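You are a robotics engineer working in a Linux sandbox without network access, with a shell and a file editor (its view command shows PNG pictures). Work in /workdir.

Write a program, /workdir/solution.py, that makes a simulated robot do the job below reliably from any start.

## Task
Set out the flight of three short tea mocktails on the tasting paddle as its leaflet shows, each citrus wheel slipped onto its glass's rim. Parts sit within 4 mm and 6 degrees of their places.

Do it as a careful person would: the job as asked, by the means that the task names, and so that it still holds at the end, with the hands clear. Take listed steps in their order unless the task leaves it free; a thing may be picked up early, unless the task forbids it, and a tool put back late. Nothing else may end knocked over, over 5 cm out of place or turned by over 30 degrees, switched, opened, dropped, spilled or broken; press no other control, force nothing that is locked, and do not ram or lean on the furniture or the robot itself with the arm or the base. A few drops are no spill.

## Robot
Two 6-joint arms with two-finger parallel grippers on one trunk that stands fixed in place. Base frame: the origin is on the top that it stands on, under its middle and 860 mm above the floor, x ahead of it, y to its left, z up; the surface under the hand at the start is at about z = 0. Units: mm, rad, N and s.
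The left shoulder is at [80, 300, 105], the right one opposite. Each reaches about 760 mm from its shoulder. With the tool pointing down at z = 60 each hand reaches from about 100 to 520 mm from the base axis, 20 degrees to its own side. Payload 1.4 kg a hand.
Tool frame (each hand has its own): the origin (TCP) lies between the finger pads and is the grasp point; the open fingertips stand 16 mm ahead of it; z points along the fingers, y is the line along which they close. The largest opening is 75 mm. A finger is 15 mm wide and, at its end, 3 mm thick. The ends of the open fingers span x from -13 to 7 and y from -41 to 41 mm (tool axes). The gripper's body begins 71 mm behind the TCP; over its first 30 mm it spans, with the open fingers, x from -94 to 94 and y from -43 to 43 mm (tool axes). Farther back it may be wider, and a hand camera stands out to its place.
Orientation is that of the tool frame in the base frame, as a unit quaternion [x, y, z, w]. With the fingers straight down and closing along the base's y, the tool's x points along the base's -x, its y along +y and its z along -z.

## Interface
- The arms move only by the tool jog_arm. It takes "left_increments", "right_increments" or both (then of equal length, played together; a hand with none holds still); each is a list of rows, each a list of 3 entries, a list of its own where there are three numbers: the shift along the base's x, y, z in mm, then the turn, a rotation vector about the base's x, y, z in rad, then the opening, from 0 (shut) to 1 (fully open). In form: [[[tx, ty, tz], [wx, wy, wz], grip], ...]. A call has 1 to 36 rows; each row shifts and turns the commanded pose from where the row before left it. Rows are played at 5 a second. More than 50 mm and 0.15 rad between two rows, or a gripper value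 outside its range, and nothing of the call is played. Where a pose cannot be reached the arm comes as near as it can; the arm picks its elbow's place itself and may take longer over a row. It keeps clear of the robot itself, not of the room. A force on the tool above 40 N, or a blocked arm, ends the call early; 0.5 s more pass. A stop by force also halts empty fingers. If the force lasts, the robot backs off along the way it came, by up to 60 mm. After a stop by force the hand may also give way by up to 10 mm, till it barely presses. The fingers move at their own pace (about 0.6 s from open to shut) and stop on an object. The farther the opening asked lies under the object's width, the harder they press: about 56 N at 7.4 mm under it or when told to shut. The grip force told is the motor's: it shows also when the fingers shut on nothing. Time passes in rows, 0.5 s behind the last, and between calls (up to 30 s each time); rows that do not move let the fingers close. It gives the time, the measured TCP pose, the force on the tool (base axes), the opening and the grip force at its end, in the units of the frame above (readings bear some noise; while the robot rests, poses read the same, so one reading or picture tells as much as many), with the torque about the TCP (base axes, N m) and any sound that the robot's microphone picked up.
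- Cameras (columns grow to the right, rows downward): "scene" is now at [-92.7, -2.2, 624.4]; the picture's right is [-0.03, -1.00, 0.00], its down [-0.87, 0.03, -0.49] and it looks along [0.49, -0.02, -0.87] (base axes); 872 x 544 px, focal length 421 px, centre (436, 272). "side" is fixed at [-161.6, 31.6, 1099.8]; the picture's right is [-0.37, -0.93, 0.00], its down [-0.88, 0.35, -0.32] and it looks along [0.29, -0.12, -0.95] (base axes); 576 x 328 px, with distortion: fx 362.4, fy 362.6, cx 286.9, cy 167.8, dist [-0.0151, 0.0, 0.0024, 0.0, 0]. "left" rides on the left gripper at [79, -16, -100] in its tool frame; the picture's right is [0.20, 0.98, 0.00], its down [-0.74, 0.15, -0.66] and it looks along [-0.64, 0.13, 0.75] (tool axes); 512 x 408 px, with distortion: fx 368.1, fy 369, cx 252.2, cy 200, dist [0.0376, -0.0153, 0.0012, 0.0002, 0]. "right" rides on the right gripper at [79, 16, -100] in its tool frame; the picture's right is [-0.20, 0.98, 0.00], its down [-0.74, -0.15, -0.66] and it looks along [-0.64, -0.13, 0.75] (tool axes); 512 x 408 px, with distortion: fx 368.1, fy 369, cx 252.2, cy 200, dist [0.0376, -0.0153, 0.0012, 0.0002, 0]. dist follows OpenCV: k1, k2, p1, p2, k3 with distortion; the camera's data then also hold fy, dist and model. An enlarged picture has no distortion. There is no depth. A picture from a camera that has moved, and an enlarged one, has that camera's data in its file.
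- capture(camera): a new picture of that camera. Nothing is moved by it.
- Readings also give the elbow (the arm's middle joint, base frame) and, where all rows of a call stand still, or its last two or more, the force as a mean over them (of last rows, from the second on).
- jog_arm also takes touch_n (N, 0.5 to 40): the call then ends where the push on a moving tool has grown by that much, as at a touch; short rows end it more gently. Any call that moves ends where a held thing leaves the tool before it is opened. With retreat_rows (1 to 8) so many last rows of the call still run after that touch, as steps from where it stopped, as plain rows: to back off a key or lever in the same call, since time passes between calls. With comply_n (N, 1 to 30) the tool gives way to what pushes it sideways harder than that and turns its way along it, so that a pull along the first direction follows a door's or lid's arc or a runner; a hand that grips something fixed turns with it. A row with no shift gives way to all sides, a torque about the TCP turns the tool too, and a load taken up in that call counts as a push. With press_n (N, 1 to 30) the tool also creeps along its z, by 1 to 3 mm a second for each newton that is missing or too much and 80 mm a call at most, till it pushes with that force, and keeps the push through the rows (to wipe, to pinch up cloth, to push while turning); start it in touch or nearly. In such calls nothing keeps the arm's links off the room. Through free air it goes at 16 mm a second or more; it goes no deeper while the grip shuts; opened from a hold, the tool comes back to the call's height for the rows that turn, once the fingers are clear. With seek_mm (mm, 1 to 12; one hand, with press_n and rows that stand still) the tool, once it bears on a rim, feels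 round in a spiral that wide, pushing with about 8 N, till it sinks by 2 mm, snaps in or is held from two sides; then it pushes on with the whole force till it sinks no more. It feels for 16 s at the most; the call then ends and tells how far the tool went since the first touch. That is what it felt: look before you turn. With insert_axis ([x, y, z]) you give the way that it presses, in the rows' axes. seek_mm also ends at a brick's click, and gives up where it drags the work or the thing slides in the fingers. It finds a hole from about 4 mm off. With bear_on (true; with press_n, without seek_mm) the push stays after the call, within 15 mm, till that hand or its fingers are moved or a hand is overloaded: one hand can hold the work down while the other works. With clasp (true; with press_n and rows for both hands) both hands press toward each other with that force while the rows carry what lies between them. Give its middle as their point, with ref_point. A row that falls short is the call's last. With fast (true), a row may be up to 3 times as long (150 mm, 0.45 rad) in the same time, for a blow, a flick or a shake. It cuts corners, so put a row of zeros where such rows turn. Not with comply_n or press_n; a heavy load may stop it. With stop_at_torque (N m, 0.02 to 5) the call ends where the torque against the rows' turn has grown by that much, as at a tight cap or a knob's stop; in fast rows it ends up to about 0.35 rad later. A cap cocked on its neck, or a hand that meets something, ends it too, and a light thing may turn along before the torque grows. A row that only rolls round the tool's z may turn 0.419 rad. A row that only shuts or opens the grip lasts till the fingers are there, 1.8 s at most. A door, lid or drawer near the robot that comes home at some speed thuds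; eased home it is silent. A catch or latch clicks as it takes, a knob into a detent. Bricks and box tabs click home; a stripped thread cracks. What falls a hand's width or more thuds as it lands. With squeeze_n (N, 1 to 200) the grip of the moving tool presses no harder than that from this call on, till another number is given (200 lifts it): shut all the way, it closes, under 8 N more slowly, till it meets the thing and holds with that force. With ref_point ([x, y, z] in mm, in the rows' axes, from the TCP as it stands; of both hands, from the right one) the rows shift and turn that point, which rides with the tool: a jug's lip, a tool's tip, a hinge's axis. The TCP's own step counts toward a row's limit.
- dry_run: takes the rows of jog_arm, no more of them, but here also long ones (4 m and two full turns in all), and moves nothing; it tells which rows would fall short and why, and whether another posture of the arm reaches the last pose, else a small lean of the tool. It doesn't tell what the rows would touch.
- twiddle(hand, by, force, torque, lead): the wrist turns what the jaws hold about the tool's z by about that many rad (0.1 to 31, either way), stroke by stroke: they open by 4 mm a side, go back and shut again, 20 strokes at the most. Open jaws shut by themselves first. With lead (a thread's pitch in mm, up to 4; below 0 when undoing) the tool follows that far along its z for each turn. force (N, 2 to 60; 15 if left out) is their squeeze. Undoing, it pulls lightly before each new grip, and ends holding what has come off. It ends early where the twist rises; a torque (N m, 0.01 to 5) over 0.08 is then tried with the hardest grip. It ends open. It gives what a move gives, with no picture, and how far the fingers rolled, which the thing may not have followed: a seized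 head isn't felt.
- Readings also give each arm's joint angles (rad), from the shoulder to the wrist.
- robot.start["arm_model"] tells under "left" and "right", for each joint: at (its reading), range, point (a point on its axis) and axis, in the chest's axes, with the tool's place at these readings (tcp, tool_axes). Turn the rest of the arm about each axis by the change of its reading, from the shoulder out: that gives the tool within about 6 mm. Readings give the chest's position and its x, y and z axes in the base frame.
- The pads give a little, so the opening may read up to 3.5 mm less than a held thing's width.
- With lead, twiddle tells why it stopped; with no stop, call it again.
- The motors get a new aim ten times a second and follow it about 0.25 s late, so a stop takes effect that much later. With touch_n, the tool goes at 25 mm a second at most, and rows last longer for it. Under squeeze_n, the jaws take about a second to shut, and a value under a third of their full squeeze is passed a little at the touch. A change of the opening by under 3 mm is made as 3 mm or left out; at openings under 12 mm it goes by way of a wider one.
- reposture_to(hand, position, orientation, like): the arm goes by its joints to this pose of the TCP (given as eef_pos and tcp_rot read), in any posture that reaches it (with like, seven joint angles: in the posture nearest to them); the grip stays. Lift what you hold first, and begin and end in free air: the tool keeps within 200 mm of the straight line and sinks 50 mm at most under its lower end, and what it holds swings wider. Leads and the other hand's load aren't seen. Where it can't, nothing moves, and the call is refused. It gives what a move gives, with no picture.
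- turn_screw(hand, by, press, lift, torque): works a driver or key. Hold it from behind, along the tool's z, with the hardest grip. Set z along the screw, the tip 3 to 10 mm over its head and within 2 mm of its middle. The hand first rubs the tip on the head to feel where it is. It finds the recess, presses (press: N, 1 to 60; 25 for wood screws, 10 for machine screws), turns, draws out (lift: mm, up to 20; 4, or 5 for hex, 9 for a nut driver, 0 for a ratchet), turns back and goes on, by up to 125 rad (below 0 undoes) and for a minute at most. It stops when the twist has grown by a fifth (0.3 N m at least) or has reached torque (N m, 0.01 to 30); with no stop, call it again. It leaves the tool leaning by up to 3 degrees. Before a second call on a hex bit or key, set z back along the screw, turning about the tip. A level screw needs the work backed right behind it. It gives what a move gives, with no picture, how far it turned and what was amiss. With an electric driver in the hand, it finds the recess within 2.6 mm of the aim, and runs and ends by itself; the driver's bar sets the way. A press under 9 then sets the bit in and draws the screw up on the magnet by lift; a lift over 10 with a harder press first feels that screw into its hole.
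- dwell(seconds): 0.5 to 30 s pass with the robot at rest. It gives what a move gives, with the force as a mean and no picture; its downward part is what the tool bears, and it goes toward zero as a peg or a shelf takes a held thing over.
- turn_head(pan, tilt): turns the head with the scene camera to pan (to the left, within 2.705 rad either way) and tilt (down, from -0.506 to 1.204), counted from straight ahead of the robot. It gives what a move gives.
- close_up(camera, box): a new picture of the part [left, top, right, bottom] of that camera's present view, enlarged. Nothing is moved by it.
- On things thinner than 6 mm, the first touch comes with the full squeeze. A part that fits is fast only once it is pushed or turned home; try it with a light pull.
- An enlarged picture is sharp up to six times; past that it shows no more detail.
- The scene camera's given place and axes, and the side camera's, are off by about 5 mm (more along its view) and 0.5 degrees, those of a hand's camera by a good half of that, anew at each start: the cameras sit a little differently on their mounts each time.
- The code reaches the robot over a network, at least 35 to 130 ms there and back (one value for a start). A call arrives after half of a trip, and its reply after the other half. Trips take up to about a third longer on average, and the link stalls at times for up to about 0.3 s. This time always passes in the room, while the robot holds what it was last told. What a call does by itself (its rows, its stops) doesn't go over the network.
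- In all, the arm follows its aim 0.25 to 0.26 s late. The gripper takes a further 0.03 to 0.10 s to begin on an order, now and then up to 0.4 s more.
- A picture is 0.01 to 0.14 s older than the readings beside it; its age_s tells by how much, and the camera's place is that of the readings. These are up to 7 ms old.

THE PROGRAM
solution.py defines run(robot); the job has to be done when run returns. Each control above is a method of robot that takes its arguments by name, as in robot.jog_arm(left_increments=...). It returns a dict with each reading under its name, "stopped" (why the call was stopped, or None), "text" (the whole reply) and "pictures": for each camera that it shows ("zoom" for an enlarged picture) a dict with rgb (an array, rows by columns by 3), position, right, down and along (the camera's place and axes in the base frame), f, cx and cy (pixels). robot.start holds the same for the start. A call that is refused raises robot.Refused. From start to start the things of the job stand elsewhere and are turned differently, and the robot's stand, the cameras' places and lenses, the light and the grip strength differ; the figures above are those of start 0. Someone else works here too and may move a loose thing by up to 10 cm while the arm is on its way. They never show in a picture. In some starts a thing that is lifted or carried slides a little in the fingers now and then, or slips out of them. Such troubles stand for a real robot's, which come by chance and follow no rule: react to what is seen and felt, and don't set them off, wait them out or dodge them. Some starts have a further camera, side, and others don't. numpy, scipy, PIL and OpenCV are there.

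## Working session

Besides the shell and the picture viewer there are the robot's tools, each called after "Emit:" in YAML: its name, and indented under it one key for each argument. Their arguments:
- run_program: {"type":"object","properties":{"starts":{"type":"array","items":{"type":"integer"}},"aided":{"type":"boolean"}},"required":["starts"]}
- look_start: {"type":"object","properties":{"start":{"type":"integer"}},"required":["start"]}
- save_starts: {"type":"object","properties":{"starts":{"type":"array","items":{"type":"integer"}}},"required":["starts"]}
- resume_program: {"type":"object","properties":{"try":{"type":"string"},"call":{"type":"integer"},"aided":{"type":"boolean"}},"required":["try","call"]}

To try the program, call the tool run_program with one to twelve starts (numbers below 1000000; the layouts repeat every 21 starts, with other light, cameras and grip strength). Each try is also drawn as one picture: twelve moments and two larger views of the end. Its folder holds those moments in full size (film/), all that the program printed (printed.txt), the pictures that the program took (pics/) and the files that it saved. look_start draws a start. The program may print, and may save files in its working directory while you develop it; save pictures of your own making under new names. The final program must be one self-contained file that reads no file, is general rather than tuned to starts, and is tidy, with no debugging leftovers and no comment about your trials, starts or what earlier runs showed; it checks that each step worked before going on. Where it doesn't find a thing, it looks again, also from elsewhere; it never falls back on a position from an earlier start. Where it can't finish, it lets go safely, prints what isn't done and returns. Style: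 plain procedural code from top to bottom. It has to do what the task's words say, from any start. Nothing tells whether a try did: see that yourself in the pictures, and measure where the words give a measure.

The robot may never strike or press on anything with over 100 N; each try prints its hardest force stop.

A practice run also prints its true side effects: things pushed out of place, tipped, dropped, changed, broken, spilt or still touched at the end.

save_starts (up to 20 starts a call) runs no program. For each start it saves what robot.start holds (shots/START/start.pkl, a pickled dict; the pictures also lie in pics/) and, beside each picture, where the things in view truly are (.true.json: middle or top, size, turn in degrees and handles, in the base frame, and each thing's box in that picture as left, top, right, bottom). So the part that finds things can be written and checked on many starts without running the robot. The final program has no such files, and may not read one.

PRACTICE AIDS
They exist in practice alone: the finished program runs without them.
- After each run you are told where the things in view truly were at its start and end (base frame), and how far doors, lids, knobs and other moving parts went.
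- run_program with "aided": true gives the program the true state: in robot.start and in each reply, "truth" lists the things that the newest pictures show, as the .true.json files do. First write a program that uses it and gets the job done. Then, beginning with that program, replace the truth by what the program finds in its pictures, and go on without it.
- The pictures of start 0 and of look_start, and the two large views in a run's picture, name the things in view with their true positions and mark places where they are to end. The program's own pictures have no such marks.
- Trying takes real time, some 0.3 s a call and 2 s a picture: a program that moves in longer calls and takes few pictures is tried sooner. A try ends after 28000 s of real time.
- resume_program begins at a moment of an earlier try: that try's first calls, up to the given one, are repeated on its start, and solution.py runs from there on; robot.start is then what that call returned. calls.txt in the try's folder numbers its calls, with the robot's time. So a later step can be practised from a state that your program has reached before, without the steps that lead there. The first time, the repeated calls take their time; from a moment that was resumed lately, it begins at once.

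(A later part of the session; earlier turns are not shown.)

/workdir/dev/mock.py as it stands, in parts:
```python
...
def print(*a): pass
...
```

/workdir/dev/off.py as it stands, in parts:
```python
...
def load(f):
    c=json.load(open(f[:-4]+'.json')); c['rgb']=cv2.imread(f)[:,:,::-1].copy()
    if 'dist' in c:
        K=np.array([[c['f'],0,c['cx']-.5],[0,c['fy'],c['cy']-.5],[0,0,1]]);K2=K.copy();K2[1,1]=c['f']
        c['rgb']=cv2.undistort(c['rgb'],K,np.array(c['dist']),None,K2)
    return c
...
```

View /workdir/tmp/a.png

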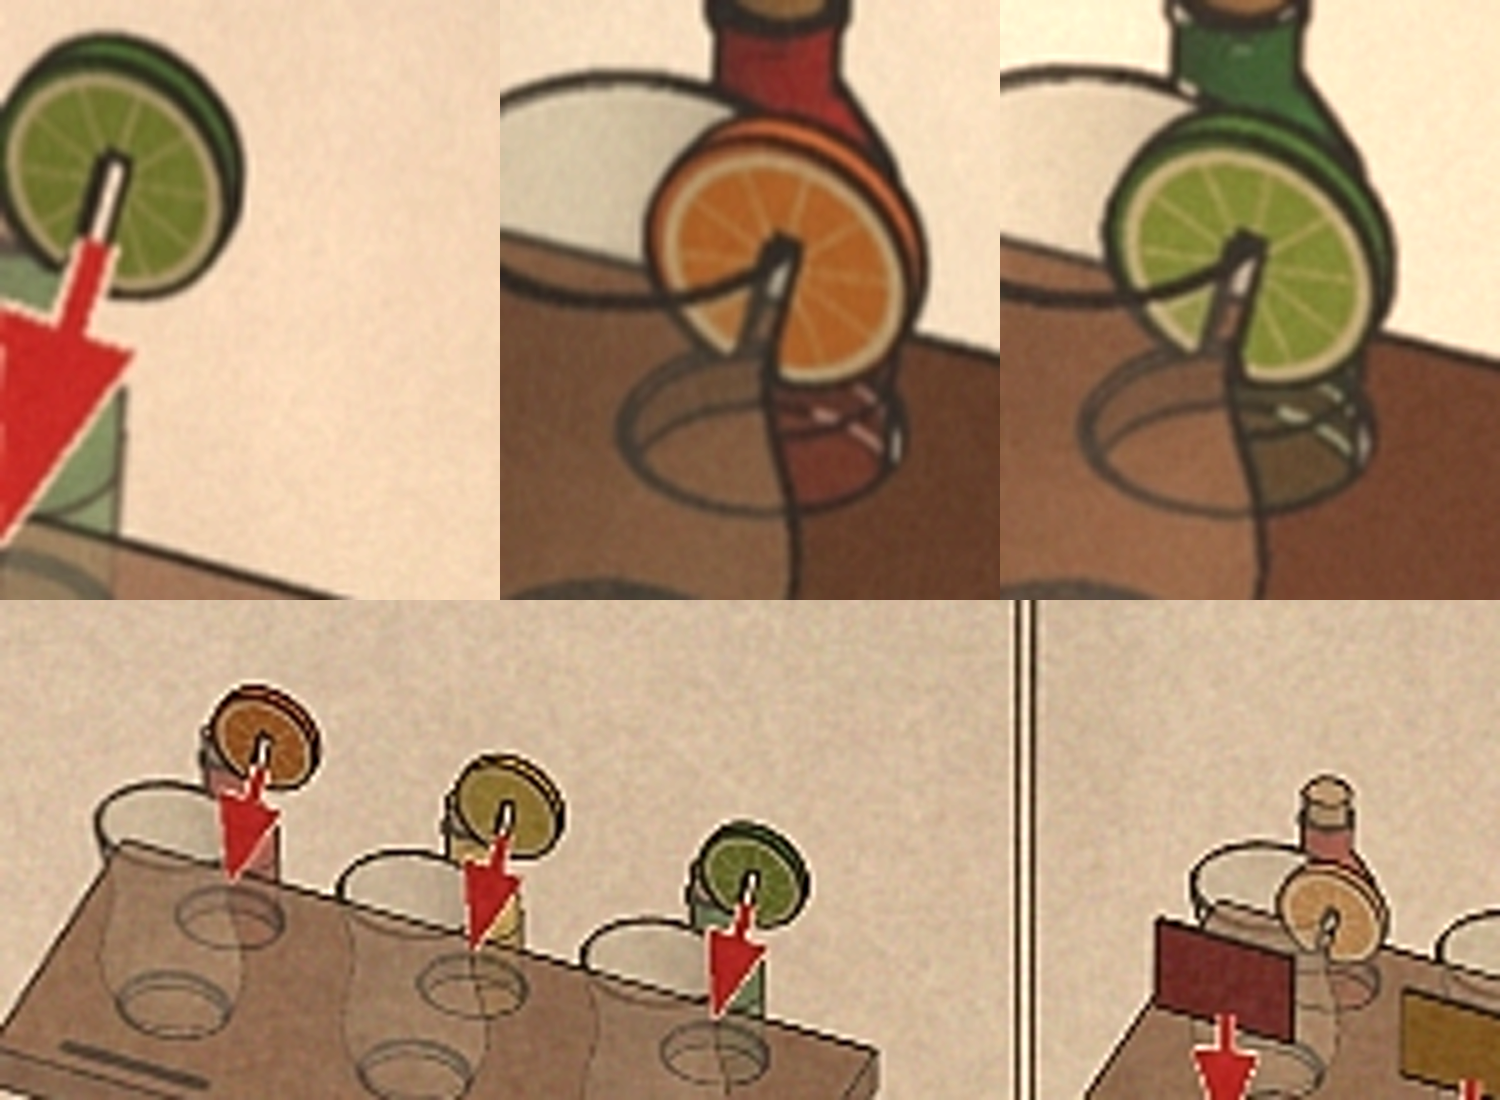

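```bash
cd /workdir; python3 - <<'EOF'
import pickle,numpy as np
L=pickle.load(open('/workdir/runs/015_start0/log.pkl','rb'));last={}
for i,l in enumerate(L):
    for t in l[2].get('truth') or []:
        c=t['centre']
        if i>470 and 300<c[0]<330 and -115<c[1]<135 and (('ball' in t['name'] and c[2]<45) or 'glass' in t['name'] or ('wheel' in t['name'] and c[2]<112)):
            k=(t['name'].split()[-1],round((c[1]-21+25*('wheel' in t['name']))/100));v=(c,t['tilt'],t['yaw'] if k[0]=='wheel' else '')
            if last.get(k)!=v: print(i,round(l[2].get('t',0)),k,v,end='; ');last[k]=v
EOF
```

```text
471 0 ('glass', 0) ([315.0, 22.0, 57.0], 0, ''); 471 0 ('glass', -1) ([313.0, -78.0, 57.0], 0, ''); 471 0 ('glass', 1) ([319.0, 122.0, 57.0], 0, ''); 473 589 ('ball', -1) ([313.0, -78.0, 39.0], 12, ''); 546 678 ('ball', 0) ([316.0, 22.0, 39.0], 25, ''); 616 750 ('ball', 1) ([318.0, 122.0, 39.0], 10, ''); 684 830 ('ball', 1) ([318.0, 121.0, 39.0], 9, ''); 685 831 ('ball', 1) ([318.0, 119.0, 39.0], 9, ''); 685 831 ('glass', 1) ([319.0, 121.0, 57.0], 1, ''); 686 832 ('ball', 1) ([319.0, 111.0, 39.0], 33, ''); 687 833 ('wheel', 1) ([317.0, 93.0, 111.0], 0, -91.0); 687 833 ('ball', 1) ([319.0, 111.0, 39.0], 34, ''); 687 833 ('glass', 1) ([319.0, 120.0, 57.0], 1, ''); 688 834 ('wheel', 1) ([318.0, 93.0, 110.0], 0, -91.0); 688 834 ('glass', 1) ([319.0, 120.0, 58.0], 2, ''); 689 835 ('wheel', 1) ([318.0, 93.0, 109.0], 0, -91.0); 689 835 ('glass', 1) ([319.0, 121.0, 57.0], 1, ''); 690 836 ('wheel', 1) ([318.0, 94.0, 109.0], 0, -91.0); 690 836 ('ball', 1) ([320.0, 111.0, 39.0], 33, ''); 691 836 ('wheel', 1) ([318.0, 94.0, 108.0], 1, -91.0); 692 837 ('wheel', 1) ([318.0, 95.0, 107.0], 1, -91.0); 692 837 ('ball', 1) ([320.0, 112.0, 39.0], 33, ''); 694 839 ('wheel', 1) ([318.0, 95.0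, 106.0], 2, -91.0); 694 839 ('glass', 1) ([319.0, 121.0, 57.0], 0, ''); 696 841 ('wheel', 1) ([318.0, 95.0, 105.0], 3, -91.0); 697 842 ('wheel', 1) ([317.0, 94.0, 102.0], 5, -91.0); 697 842 ('ball', 1) ([320.0, 111.0, 39.0], 33, ''); 697 842 ('glass', 1) ([319.0, 121.0, 57.0], 1, ''); 698 842 ('wheel', 1) ([318.0, 94.0, 101.0], 6, -91.0); 699 843 ('wheel', 1) ([318.0, 94.0, 99.0], 6, -91.0); 702 846 ('wheel', 1) ([317.0, 96.0, 98.0], 6, -91.0); 702 846 ('ball', 1) ([320.0, 119.0, 39.0], 8, ''); 702 846 ('glass', 1) ([320.0, 121.0, 57.0], 0, ''); 761 906 ('ball', 0) ([316.0, 22.0, 39.0], 24, ''); 762 906 ('ball', 0) ([316.0, 22.0, 39.0], 23, ''); 763 907 ('glass', 0) ([315.0, 21.0, 57.0], 1, ''); 763 907 ('ball', 0) ([316.0, 21.0, 39.0], 21, ''); 764 908 ('ball', 0) ([316.0, 11.0, 39.0], 20, ''); 765 909 ('ball', 0) ([316.0, 12.0, 39.0], 20, ''); 766 910 ('glass', 0) ([315.0, 21.0, 58.0], 2, ''); 766 910 ('ball', 0) ([316.0, 11.0, 39.0], 21, ''); 766 910 ('wheel', 0) ([315.0, -7.0, 110.0], 2, -92.0); 767 911 ('glass', 0) ([315.0, 20.0, 58.0], 2, ''); 767 911 ('wheel', 0) ([315.0, -7.0, 109.0], 2, -92.0); 768 912 ('glass', 0) ([316.0, 20.0, 58.0], 2, ''); 768 912 ('wheel', 0) ([315.0, -7.0, 109.0], 2, -93.0); 769 912 ('wheel', 0) ([315.0, -7.0, 108.0], 1, -93.0); 772 0 ('glass', 0) ([316.0, 20.0, 57.0], 2, ''); 772 0 ('ball', 0) ([317.0, 11.0, 39.0], 20, ''); 772 0 ('wheel', 0) ([316.0, -6.0, 108.0], 1, -93.0); 773 916 ('glass', 0) ([316.0, 22.0, 57.0], 0, ''); 773 916 ('ball', 0) ([312.0, 26.0, 39.0], 46, ''); 773 916 ('wheel', 0) ([316.0, -6.0, 98.0], 18, -92.0); 832 974 ('wheel', 0) ([316.0, -6.0, 98.0], 17, -92.0); 834 976 ('glass', -1) ([313.0, -79.0, 57.0], 0, ''); 834 976 ('ball', -1) ([313.0, -79.0, 39.0], 12, ''); 835 977 ('wheel', 0) ([316.0, -6.0, 98.0], 16, -92.0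); 835 977 ('ball', -1) ([313.0, -79.0, 39.0], 13, ''); 836 978 ('glass', -1) ([313.0, -79.0, 57.0], 1, ''); 836 978 ('wheel', 0) ([316.0, -6.0, 98.0], 15, -92.0); 836 978 ('ball', -1) ([313.0, -82.0, 39.0], 22, ''); 836 978 ('wheel', -1) ([311.0, -106.0, 111.0], 1, -92.0); 837 978 ('glass', -1) ([313.0, -80.0, 57.0], 1, ''); 837 978 ('ball', -1) ([313.0, -89.0, 39.0], 46, ''); 837 978 ('wheel', -1) ([311.0, -107.0, 109.0], 1, -92.0); 838 979 ('glass', -1) ([313.0, -79.0, 57.0], 1, ''); 838 979 ('wheel', 0) ([316.0, -6.0, 98.0], 14, -92.0); 838 979 ('wheel', -1) ([311.0, -106.0, 109.0], 1, -92.0); 839 980 ('wheel', 0) ([316.0, -6.0, 98.0], 13, -92.0); 839 980 ('wheel', -1) ([311.0, -106.0, 108.0], 0, -92.0); 840 981 ('ball', -1) ([314.0, -89.0, 39.0], 45, ''); 840 981 ('wheel', -1) ([311.0, -106.0, 106.0], 2, -91.0); 841 982 ('glass', -1) ([313.0, -79.0, 57.0], 0, ''); 841 982 ('ball', -1) ([314.0, -88.0, 39.0], 45, ''); 841 982 ('wheel', -1) ([311.0, -105.0, 105.0], 3, -92.0); 842 983 ('ball', -1) ([314.0, -88.0, 39.0], 44, ''); 842 983 ('wheel', -1) ([311.0, -105.0, 102.0], 5, -92.0); 843 984 ('ball', -1) ([313.0, -88.0, 39.0], 44, ''); 843 984 ('wheel', -1) ([311.0, -105.0, 101.0], 5, -92.0); 844 984 ('wheel', -1) ([311.0, -104.0, 99.0], 6, -92.0); 847 987 ('wheel', -1) ([311.0, -104.0, 98.0], 7, -92.0); 921 1080 ('wheel', -1) ([311.0, -104.0, 98.0], 7, -91.0); 988 1165 ('wheel', 1) ([317.0, 96.0, 98.0], 6, -92.0); 
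```

```bash
cd /workdir; wc -l dev/*.py; cat dev/build.sh
```

```text
   15 dev/brief.py
   56 dev/dbg.py
   27 dev/e5.py
   22 dev/e6.py
   16 dev/e7.py
   22 dev/e8.py
    9 dev/e9.py
   27 dev/exp1.py
   27 dev/exp2.py
   22 dev/exp3.py
   23 dev/exp4.py
   19 dev/expc.py
   36 dev/kin.py
   29 dev/logw.py
   44 dev/mock.py
    9 dev/mont.py
   15 dev/mv.py
   49 dev/off.py
   15 dev/ov.py
  114 dev/p1_base.py
  195 dev/p2_shapes.py
  175 dev/p3_est.py
  187 dev/p4_see.py
  193 dev/p5_move.py
   20 dev/p6_find.py
  106 dev/p7_job.py
  135 dev/p8_run.py
   61 dev/pf.py
   43 dev/rep.py
   30 dev/tl.py
    9 dev/tm.py
 1750 total
#!/bin/bash
# build.sh [extra python line]: dev build of solution.py
cd /workdir; cat dev/p[0-9]_*.py dev/dbg.py > solution.py; echo "$1" >> solution.py; cat dev/logw.py >> solution.py; python3 -m py_compile solution.py && echo built
```

```bash
cd /workdir; cat dev/p1_base.py dev/p2_shapes.py
```

```text
"""Sets out the flight of three tea mocktails on the tasting paddle, in the leaflet's order.

The outline of every part is known. Outlines are fitted to enlarged pictures, and each fit
updates one common estimate of where the parts, the cameras and the soft arms truly are.
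Each part is taken with a grasp that keeps clear of its neighbours, lined up over its place
by sight, lowered, let go and looked at again. Units are mm, rad and N.
"""
from types import SimpleNamespace as Record

import cv2
import numpy as np
from numpy.linalg import inv, norm
from scipy.spatial import ConvexHull
from scipy.spatial.transform import Rotation

DEG = np.pi / 180
UP = np.array([0.0, 0.0, 1.0])
SIDE = {"left": 1, "right": -1}


class Trouble(Exception):
    """A step did not go as it should."""


# ---------------------------------------------------------------- frames

def frame(shift=(0, 0, 0), turn=(0, 0, 0)):
    pose = np.eye(4)
    pose[:3, :3] = cv2.Rodrigues(np.array(turn, float))[0]
    pose[:3, 3] = shift
    return pose


def nudge(six):
    return frame(six[:3], six[3:])


def turn_of(pose):
    return Rotation.from_matrix(pose[:3, :3]).as_rotvec()


def six_of(pose):
    return np.r_[pose[:3, 3], turn_of(pose)]


def carried(pose, points):
    return np.asarray(points, float) @ pose[:3, :3].T + pose[:3, 3]


def unit(vectors):
    return vectors / (norm(vectors, axis=-1, keepdims=True) + 1e-9)


def lean_of(pose):
    return np.arccos(np.clip(pose[2, 2], -1, 1))


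def yaw_of(pose):
    return np.arctan2(pose[1, 0], pose[0, 0])


def hand_turn(heading, tilt):
    """Fingers down, leaning forward by tilt, with the hand's camera looking along heading."""
    return frame(turn=heading * UP) @ frame(turn=(0, np.pi - tilt, 0))


# ---------------------------------------------------------------- the arms

# Joints: swing, shoulder, elbow, wrist pitch, wrist yaw, roll.
LINKS = np.array([264.0, 252.3, 73.7])
ELBOW_BEND = 0.2401
SHOULDER = np.array([20.0, 0.0, 105.0])
WRIST_TO_TCP = np.array([44.3, 0.0, 166.6])
JOINT_LOW = np.array([-2.5, -1.53, 0.68, -1.535, -1.53, -2.06])
JOINT_HIGH = np.array([2.5, 2.05, 3.05, 1.535, 1.53, 2.06])
FEET = {hand: frame((60, 300 * side, 0)) for hand, side in SIDE.items()}


def arm_points(foot, joints):
    """The shoulder, the elbow and the two joints of the wrist, of an arm whose foot has this pose."""
    pitch = np.cumsum(joints[1:4]) - [0, ELBOW_BEND, 0]
    steps = LINKS[:, None] * np.array([np.sin(pitch), np.zeros(3), np.cos(pitch)]).T
    return carried(foot @ frame(turn=joints[0] * UP), np.cumsum(np.vstack([SHOULDER, steps]), 0))


def forward(foot, joints):
    pose = (foot @ frame(turn=joints[0] * UP) @ frame(turn=(0, joints[1:4].sum(), 0))
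            @ frame(turn=(joints[4], 0, 0)) @ frame(turn=joints[5] * UP))
    pose[:3, 3] = arm_points(foot, joints)[3] + pose[:3, :3] @ WRIST_TO_TCP
    return pose


def inverse(foot, tool):
    """The joint angles for a pose of the tool; not numbers where the arm is too short."""
    tool = inv(foot) @ tool
    wrist = carried(tool, -WRIST_TO_TCP)
    swing = np.arctan2(wrist[1], wrist[0])
    rest = frame(turn=-swing * UP) @ tool
    pitch = np.arctan2(rest[0, 2], rest[2, 2]) % (2 * np.pi)
    out = np.hypot(wrist[0], wrist[1]) - SHOULDER[0] - LINKS[2] * np.sin(pitch)
    rise = wrist[2] - SHOULDER[2] - LINKS[2] * np.cos(pitch)
    cosine = (out ** 2 + rise ** 2 - LINKS[0] ** 2 - LINKS[1] ** 2) / (2 * LINKS[0] * LINKS[1])
    bend = np.arccos(cosine) if abs(cosine) < 0.998 else np.nan
    shoulder = np.arctan2(out, rise) - np.arctan2(LINKS[1] * np.sin(bend), LINKS[0] + LINKS[1] * np.cos(bend))
    elbow = bend + ELBOW_BEND
    return np.array([swing, shoulder, elbow, pitch - shoulder - elbow,
                     -np.arcsin(np.clip(rest[1, 2], -1, 1)), np.arctan2(rest[1, 0], rest[1, 1])])


def joint_room(joints):
    """How far the nearest joint is from its limit; negative where the pose is out of reach."""
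    return -1.0 if np.isnan(joints).any() else np.minimum(joints - JOINT_LOW, JOINT_HIGH - joints).min()


# ---------------------------------------------------------------- solids

def solid(corners):
    """A convex body: its bounding planes, points spread over its skin, and a sphere around it."""
    corners = np.array(corners, float)
    hull, middle = ConvexHull(corners), (corners.min(0) + corners.max(0)) / 2
    radius = norm(corners - middle, axis=1).max()
    spacing, points = max(4.0, radius / 6), []
    for a, b, c in corners[hull.simplices]:
        count = int(max(norm(a - b), norm(b - c), norm(c - a)) / spacing) + 1
        i, j = np.array([(i, j) for i in range(count + 1) for j in range(count + 1 - i)]).T / count
        points.append(a + np.outer(i, b - a) + np.outer(j, c - a))
    points = np.vstack(points)
    skin = np.vstack([corners, points[np.unique(np.round(points / spacing), axis=0, return_index=True)[1]]])
    return Record(planes=np.unique(hull.equations.round(4), axis=0), skin=skin, middle=middle, radius=radius)


def box(xs, ys, zs):
    return solid([(x, y, z) for x in xs for y in ys for z in zs])


def ring(radius, z, count):
    angles = (np.arange(count) + 0.5) * 2 * np.pi / count
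    return np.c_[radius * np.cos(angles), radius * np.sin(angles), np.full(count, float(z))]


def drum(profile, pose=np.eye(4)):
    return solid(carried(pose, np.vstack([ring(radius, z, 16) for radius, z in profile])))


def staves(low, high, wall, count=12):
    """A hollow cone between two rings, each given by its outer radius and its height."""
    rings = np.array([ring(radius - inward, z, count) for radius, z in (low, high) for inward in (-0.5, wall - 0.5)])
    return [solid(np.vstack([rings[:, k - 1], rings[:, k]])) for k in range(count)]


# ---------------------------------------------------------------- outlines
# An outline is an array of rows: a point on an edge and the edge's direction, in the part's
# own frame. What is seen depends on the eye, which is given in the same frame.

def line(start, end, spacing=4.0):
    start, end = np.array(start, float), np.array(end, float)
    count = max(1, round(norm(end - start) / spacing))
    points = start + np.outer((np.arange(count) + 0.5) / count, end - start)
    return np.c_[points, np.tile(unit(end - start), (count, 1))]


def circle(radius, z, count=32, centre=(0, 0)):
    points = ring(radius, z, count)
    return np.c_[points + [*centre, 0], unit(np.cross(UP, points))]


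def near_arc(radius, z, eye, count=32):
    edge = circle(radius, z, count)
    return edge[((eye - edge[:, :3])[:, :2] * edge[:, :2]).sum(1) > 0]


def flanks(profile, eye, spacing=4.0):
    """The two side contours of a body of revolution."""
    rows = [np.zeros((0, 6))]
    distance, bearing = np.hypot(eye[0], eye[1]), np.arctan2(eye[1], eye[0])
    for (r0, z0), (r1, z1) in zip(profile, profile[1:]):
        cosine = (r0 + (r1 - r0) / (z1 - z0) * (eye[2] - z0)) / distance
        if abs(cosine) < 0.9:
            for angle in bearing + np.arccos(cosine) * np.array([-1, 1]):
                out = np.array([np.cos(angle), np.sin(angle), 0])
                rows.append(line(r0 * out + z0 * UP, r1 * out + z1 * UP, spacing))
    return np.vstack(rows)


def seen_in_hollow(edge, eye, within_mouth):
    """The rows of an edge below the paddle's top that are seen through the hollow's mouth."""
    points = edge[:, :3]
    share = (PADDLE_TOP - points[:, 2]) / (eye[2] - points[:, 2])
    return edge[within_mouth(points + share[:, None] * (eye - points))]


# The paddle's frame: x toward the handle, y toward the flasks' wells, z up from the table.
PADDLE_TOP = 18.0
CHAMFER = 1.5
COLUMNS = (-100.0, 0.0, 100.0)
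FLASK_WELL = Record(y=48.7, radius=19.6, floor=8.0)
GLASS_WELL = Record(y=-17.7, radius=20.6, floor=12.0)
SLOT = Record(y=-63.9, half_length=28.8, half_width=1.3, floor=6.0)


def paddle_outline(eye):
    top, low = PADDLE_TOP, PADDLE_TOP - CHAMFER
    corners = [(-155, -78, top), (155, -78, top), (155, 78, top), (-155, 78, top)]
    rows = [line(corners[k - 1], corners[k], 10) for k in range(4)]
    for x in COLUMNS:
        for well in (FLASK_WELL, GLASS_WELL):
            centre, mouth = (x, well.y), well.radius + CHAMFER
            rows.append(circle(mouth, top, 24, centre))
            rows.append(seen_in_hollow(circle(well.radius, low, 24, centre), eye,
                                       lambda at: norm(at[:, :2] - centre, axis=1) < mouth - 1.2))
        for rim, z in ((CHAMFER, top), (0, low)):
            a, b = SLOT.half_length + rim, SLOT.half_width + rim
            corners = np.array([(-a, -b, z), (a, -b, z), (a, b, z), (-a, b, z)]) + (x, SLOT.y, 0)
            edge = np.vstack([line(corners[k - 1], corners[k], 7) for k in range(4)])
            half = np.array([SLOT.half_length, SLOT.half_width]) + CHAMFER + (0.1 if rim else -1.0)
            rows.append(seen_in_hollow(edge, eye, lambda at: (abs(at[:, :2] - (x, SLOT.y)) < half).all(1)))
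    return np.vstack(rows)


def flask_outline(eye):
    return np.vstack([circle(8.7, 97, 20), flanks([(8.1, 88), (8.7, 97)], eye, 3),
                      near_arc(19.2, 44, eye), near_arc(19.2, 20, eye), near_arc(19, 0, eye),
                      flanks([(19, 0), (19, 52), (9, 70)], eye)])


GLASS_PROFILE = [(20.0, 9.0), (25.5, 16.0), (28.5, 26.0), (27.3, 37.0), (22.7, 58.0), (24.3, 72.0), (29.0, 90.0)]


def glass_outline(eye):
    return np.vstack([circle(29.0, 90, 40), circle(26.8, 90, 40), flanks(GLASS_PROFILE, eye), near_arc(20.0, 0, eye)])


def ball_outline(eye):
    distance = norm(eye)
    across = unit(np.cross(eye, [1, 0.1, 0]))
    axes = np.array([across, np.cross(eye / distance, across), eye / distance])
    edge = circle(15 * np.sqrt(1 - (15 / distance) ** 2), 15 ** 2 / distance, 40)
    return np.c_[edge[:, :3] @ axes, edge[:, 3:] @ axes]


def wheel_outline(eye):
    """The wheel's faces look along y, and its slit opens downward."""
    face = 3.0 * np.sign(eye[1])
    near, far, pith = [circle(radius, y, 40)[:, [0, 2, 1, 3, 5, 4]] for radius, y in ((21, face), (21, -face), (19, face))]
    far = far[((eye - far[:, :3]) * far[:, :3])[:, [0, 2]].sum(1) > 0]
    rims = np.vstack([near, far] + [pith] * int(abs(unit(eye)[1]) > 0.25))
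    slit = [line((1.8 * side, face, 1), (5 * side, face, -20)) for side in (-1, 1)]
    return np.vstack([rims[(rims[:, 2] > 0) | (abs(rims[:, 0]) > 6)]] + slit)


def card_outline(eye):
    """The card's faces look along y; its origin is the middle of its lower edge."""
    face, end = np.sign(eye[1]), 28 * np.sign(eye[0])
    corners = [(-28, face, 0), (28, face, 0), (28, face, 40), (-28, face, 40)]
    rows = [line(corners[k - 1], corners[k], 3) for k in range(4)] + [line((-28, -face, 40), (28, -face, 40), 3)]
    return np.vstack(rows + [line((end, -face, 0), (end, -face, 40), 3)] * int(abs(eye[0]) > 28))


def tray_outline(eye):
    corners = [(-87, -26, 14), (87, -26, 14), (87, 26, 14), (-87, 26, 14)]
    return np.vstack([line(corners[k - 1], corners[k], 6) for k in range(4)])


def fingers_outline(eye):
    """The contours of the fully open fingertips, from the hand's own camera."""
    near = [(10.2, 49, -30), (9.9, 43.5, -16.8), (9.1, 39.5, 9.7), (5.8, 37.5, 14.9), (-3.8, 37.5, 15), (-16.2, 37.5, 0.5)]
    far = [(7.8, -49, -25.6), (8.6, -43.5, -15.4), (7.5, -39.5, 13), (6.1, -37.5, 14.3), (-4.6, -37.5, 14.1), (-19.8, -37.5, -3.3)]
    contours = np.array([near, far]) * (1, np.sign(eye[1]), 1)
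    return np.vstack([line(start, end, 1.5) for contour in contours for start, end in zip(contour, contour[1:])])


# A finger's cross sections, from its tip back: z, least and most x, inner and outer y.
FINGER = np.array([(15.5, -5, 6.5, 0, 2.2), (-15, -33, 7.5, 0, 6.5), (-34, -58, 7.5, 1.5, 16), (-64, -94, 7.5, 3, 27)])


def finger_solid(first, side):
    return solid([(x, side * y, z) for z, x0, x1, y0, y1 in FINGER[first:first + 2] for x in (x0, x1) for y in (y0, y1)])


FINGER_SOLIDS = {side: [finger_solid(first, side) for first in range(3)] for side in (-1, 1)}
HAND_SOLIDS = [box((-94, 7), (-45, 45), (-98, -64)), drum([(32, -190), (32, -98)], frame((-44.3, 0, 0)))]
CAMERA_SOLIDS = {hand: [box((70, 104), sorted((-SIDE[hand], -35 * SIDE[hand])), (-126, -92)),
                        box((-15, 75), sorted((5 * SIDE[hand], -22 * SIDE[hand])), (-120, -105))] for hand in SIDE}

# For each kind of part: its outline; its solids; how far the outline may be off; the height of
# its origin where it waits; points that show its colour; the turns under which it looks different.
SHAPES = {
    "paddle": Record(outline=paddle_outline, least_support=0.18, slack=0.15, height=0.0, turns=np.arange(0, 360, 4) * DEG, patch=None,
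                     solids=[box((-155, 155), (-78, 78), (0, 18)), box((155, 215), (-18, 18), (0, 18))]),
    "flask": Record(outline=flask_outline, least_support=0.25, slack=0.25, height=0.0, turns=[0.0],
                    patch=np.vstack([ring(9, z, 6) for z in (35, 47, 58)]),
                    solids=[drum([(19, 0), (19, 52), (9, 70)]), drum([(9.5, 70), (9.5, 97)])]),
    "glass": Record(outline=glass_outline, least_support=0.25, slack=0.5, height=0.0, turns=[0.0], patch=None,
                    solids=[drum([(20, 0), (28.5, 20), (28.5, 32), (22.7, 58)]), *staves((22.7, 58), (29, 90), 2.2)]),
    "ball": Record(outline=ball_outline, least_support=0.3, slack=0.2, height=15.0, turns=[0.0],
                   patch=np.vstack([ring(9, 0, 8), ring(4, 5, 4)]),
                   solids=[drum([(6, -14), (13, -8), (15, 0), (13, 8), (6, 14)])]),
    "wheel": Record(outline=wheel_outline, least_support=0.25, slack=0.2, height=27.5, turns=np.arange(0, 180, 10) * DEG,
                    patch=np.array([(20 * np.sin(a), 0, 20 * np.cos(a)) for a in np.linspace(-1.2, 1.2, 9)]),
                    solids=[drum([(21, -3), (21, 3)], frame(turn=(90 * DEG, 0, 0)))]),
    "card": Record(outline=card_outline, least_support=0.22, slack=0.2, height=6.0, turns=np.arange(0, 180, 6) * DEG,
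                   patch=np.array([(x, 0, z) for x in (-24, -12, 0, 12, 24) for z in (17, 38)]),
                   solids=[box((-28, 28), (-1, 1), (0, 40))]),
    "tray": Record(outline=tray_outline, least_support=0.25, slack=0.8, height=0.0, turns=np.arange(0, 180, 4) * DEG,
                   patch=np.array([(x, y, 14) for x in (-75, -25, 25, 75) for y in (-20, 20)]),
                   solids=[box((-87, 87), (-26, 26), (0, 14))]),
}
```

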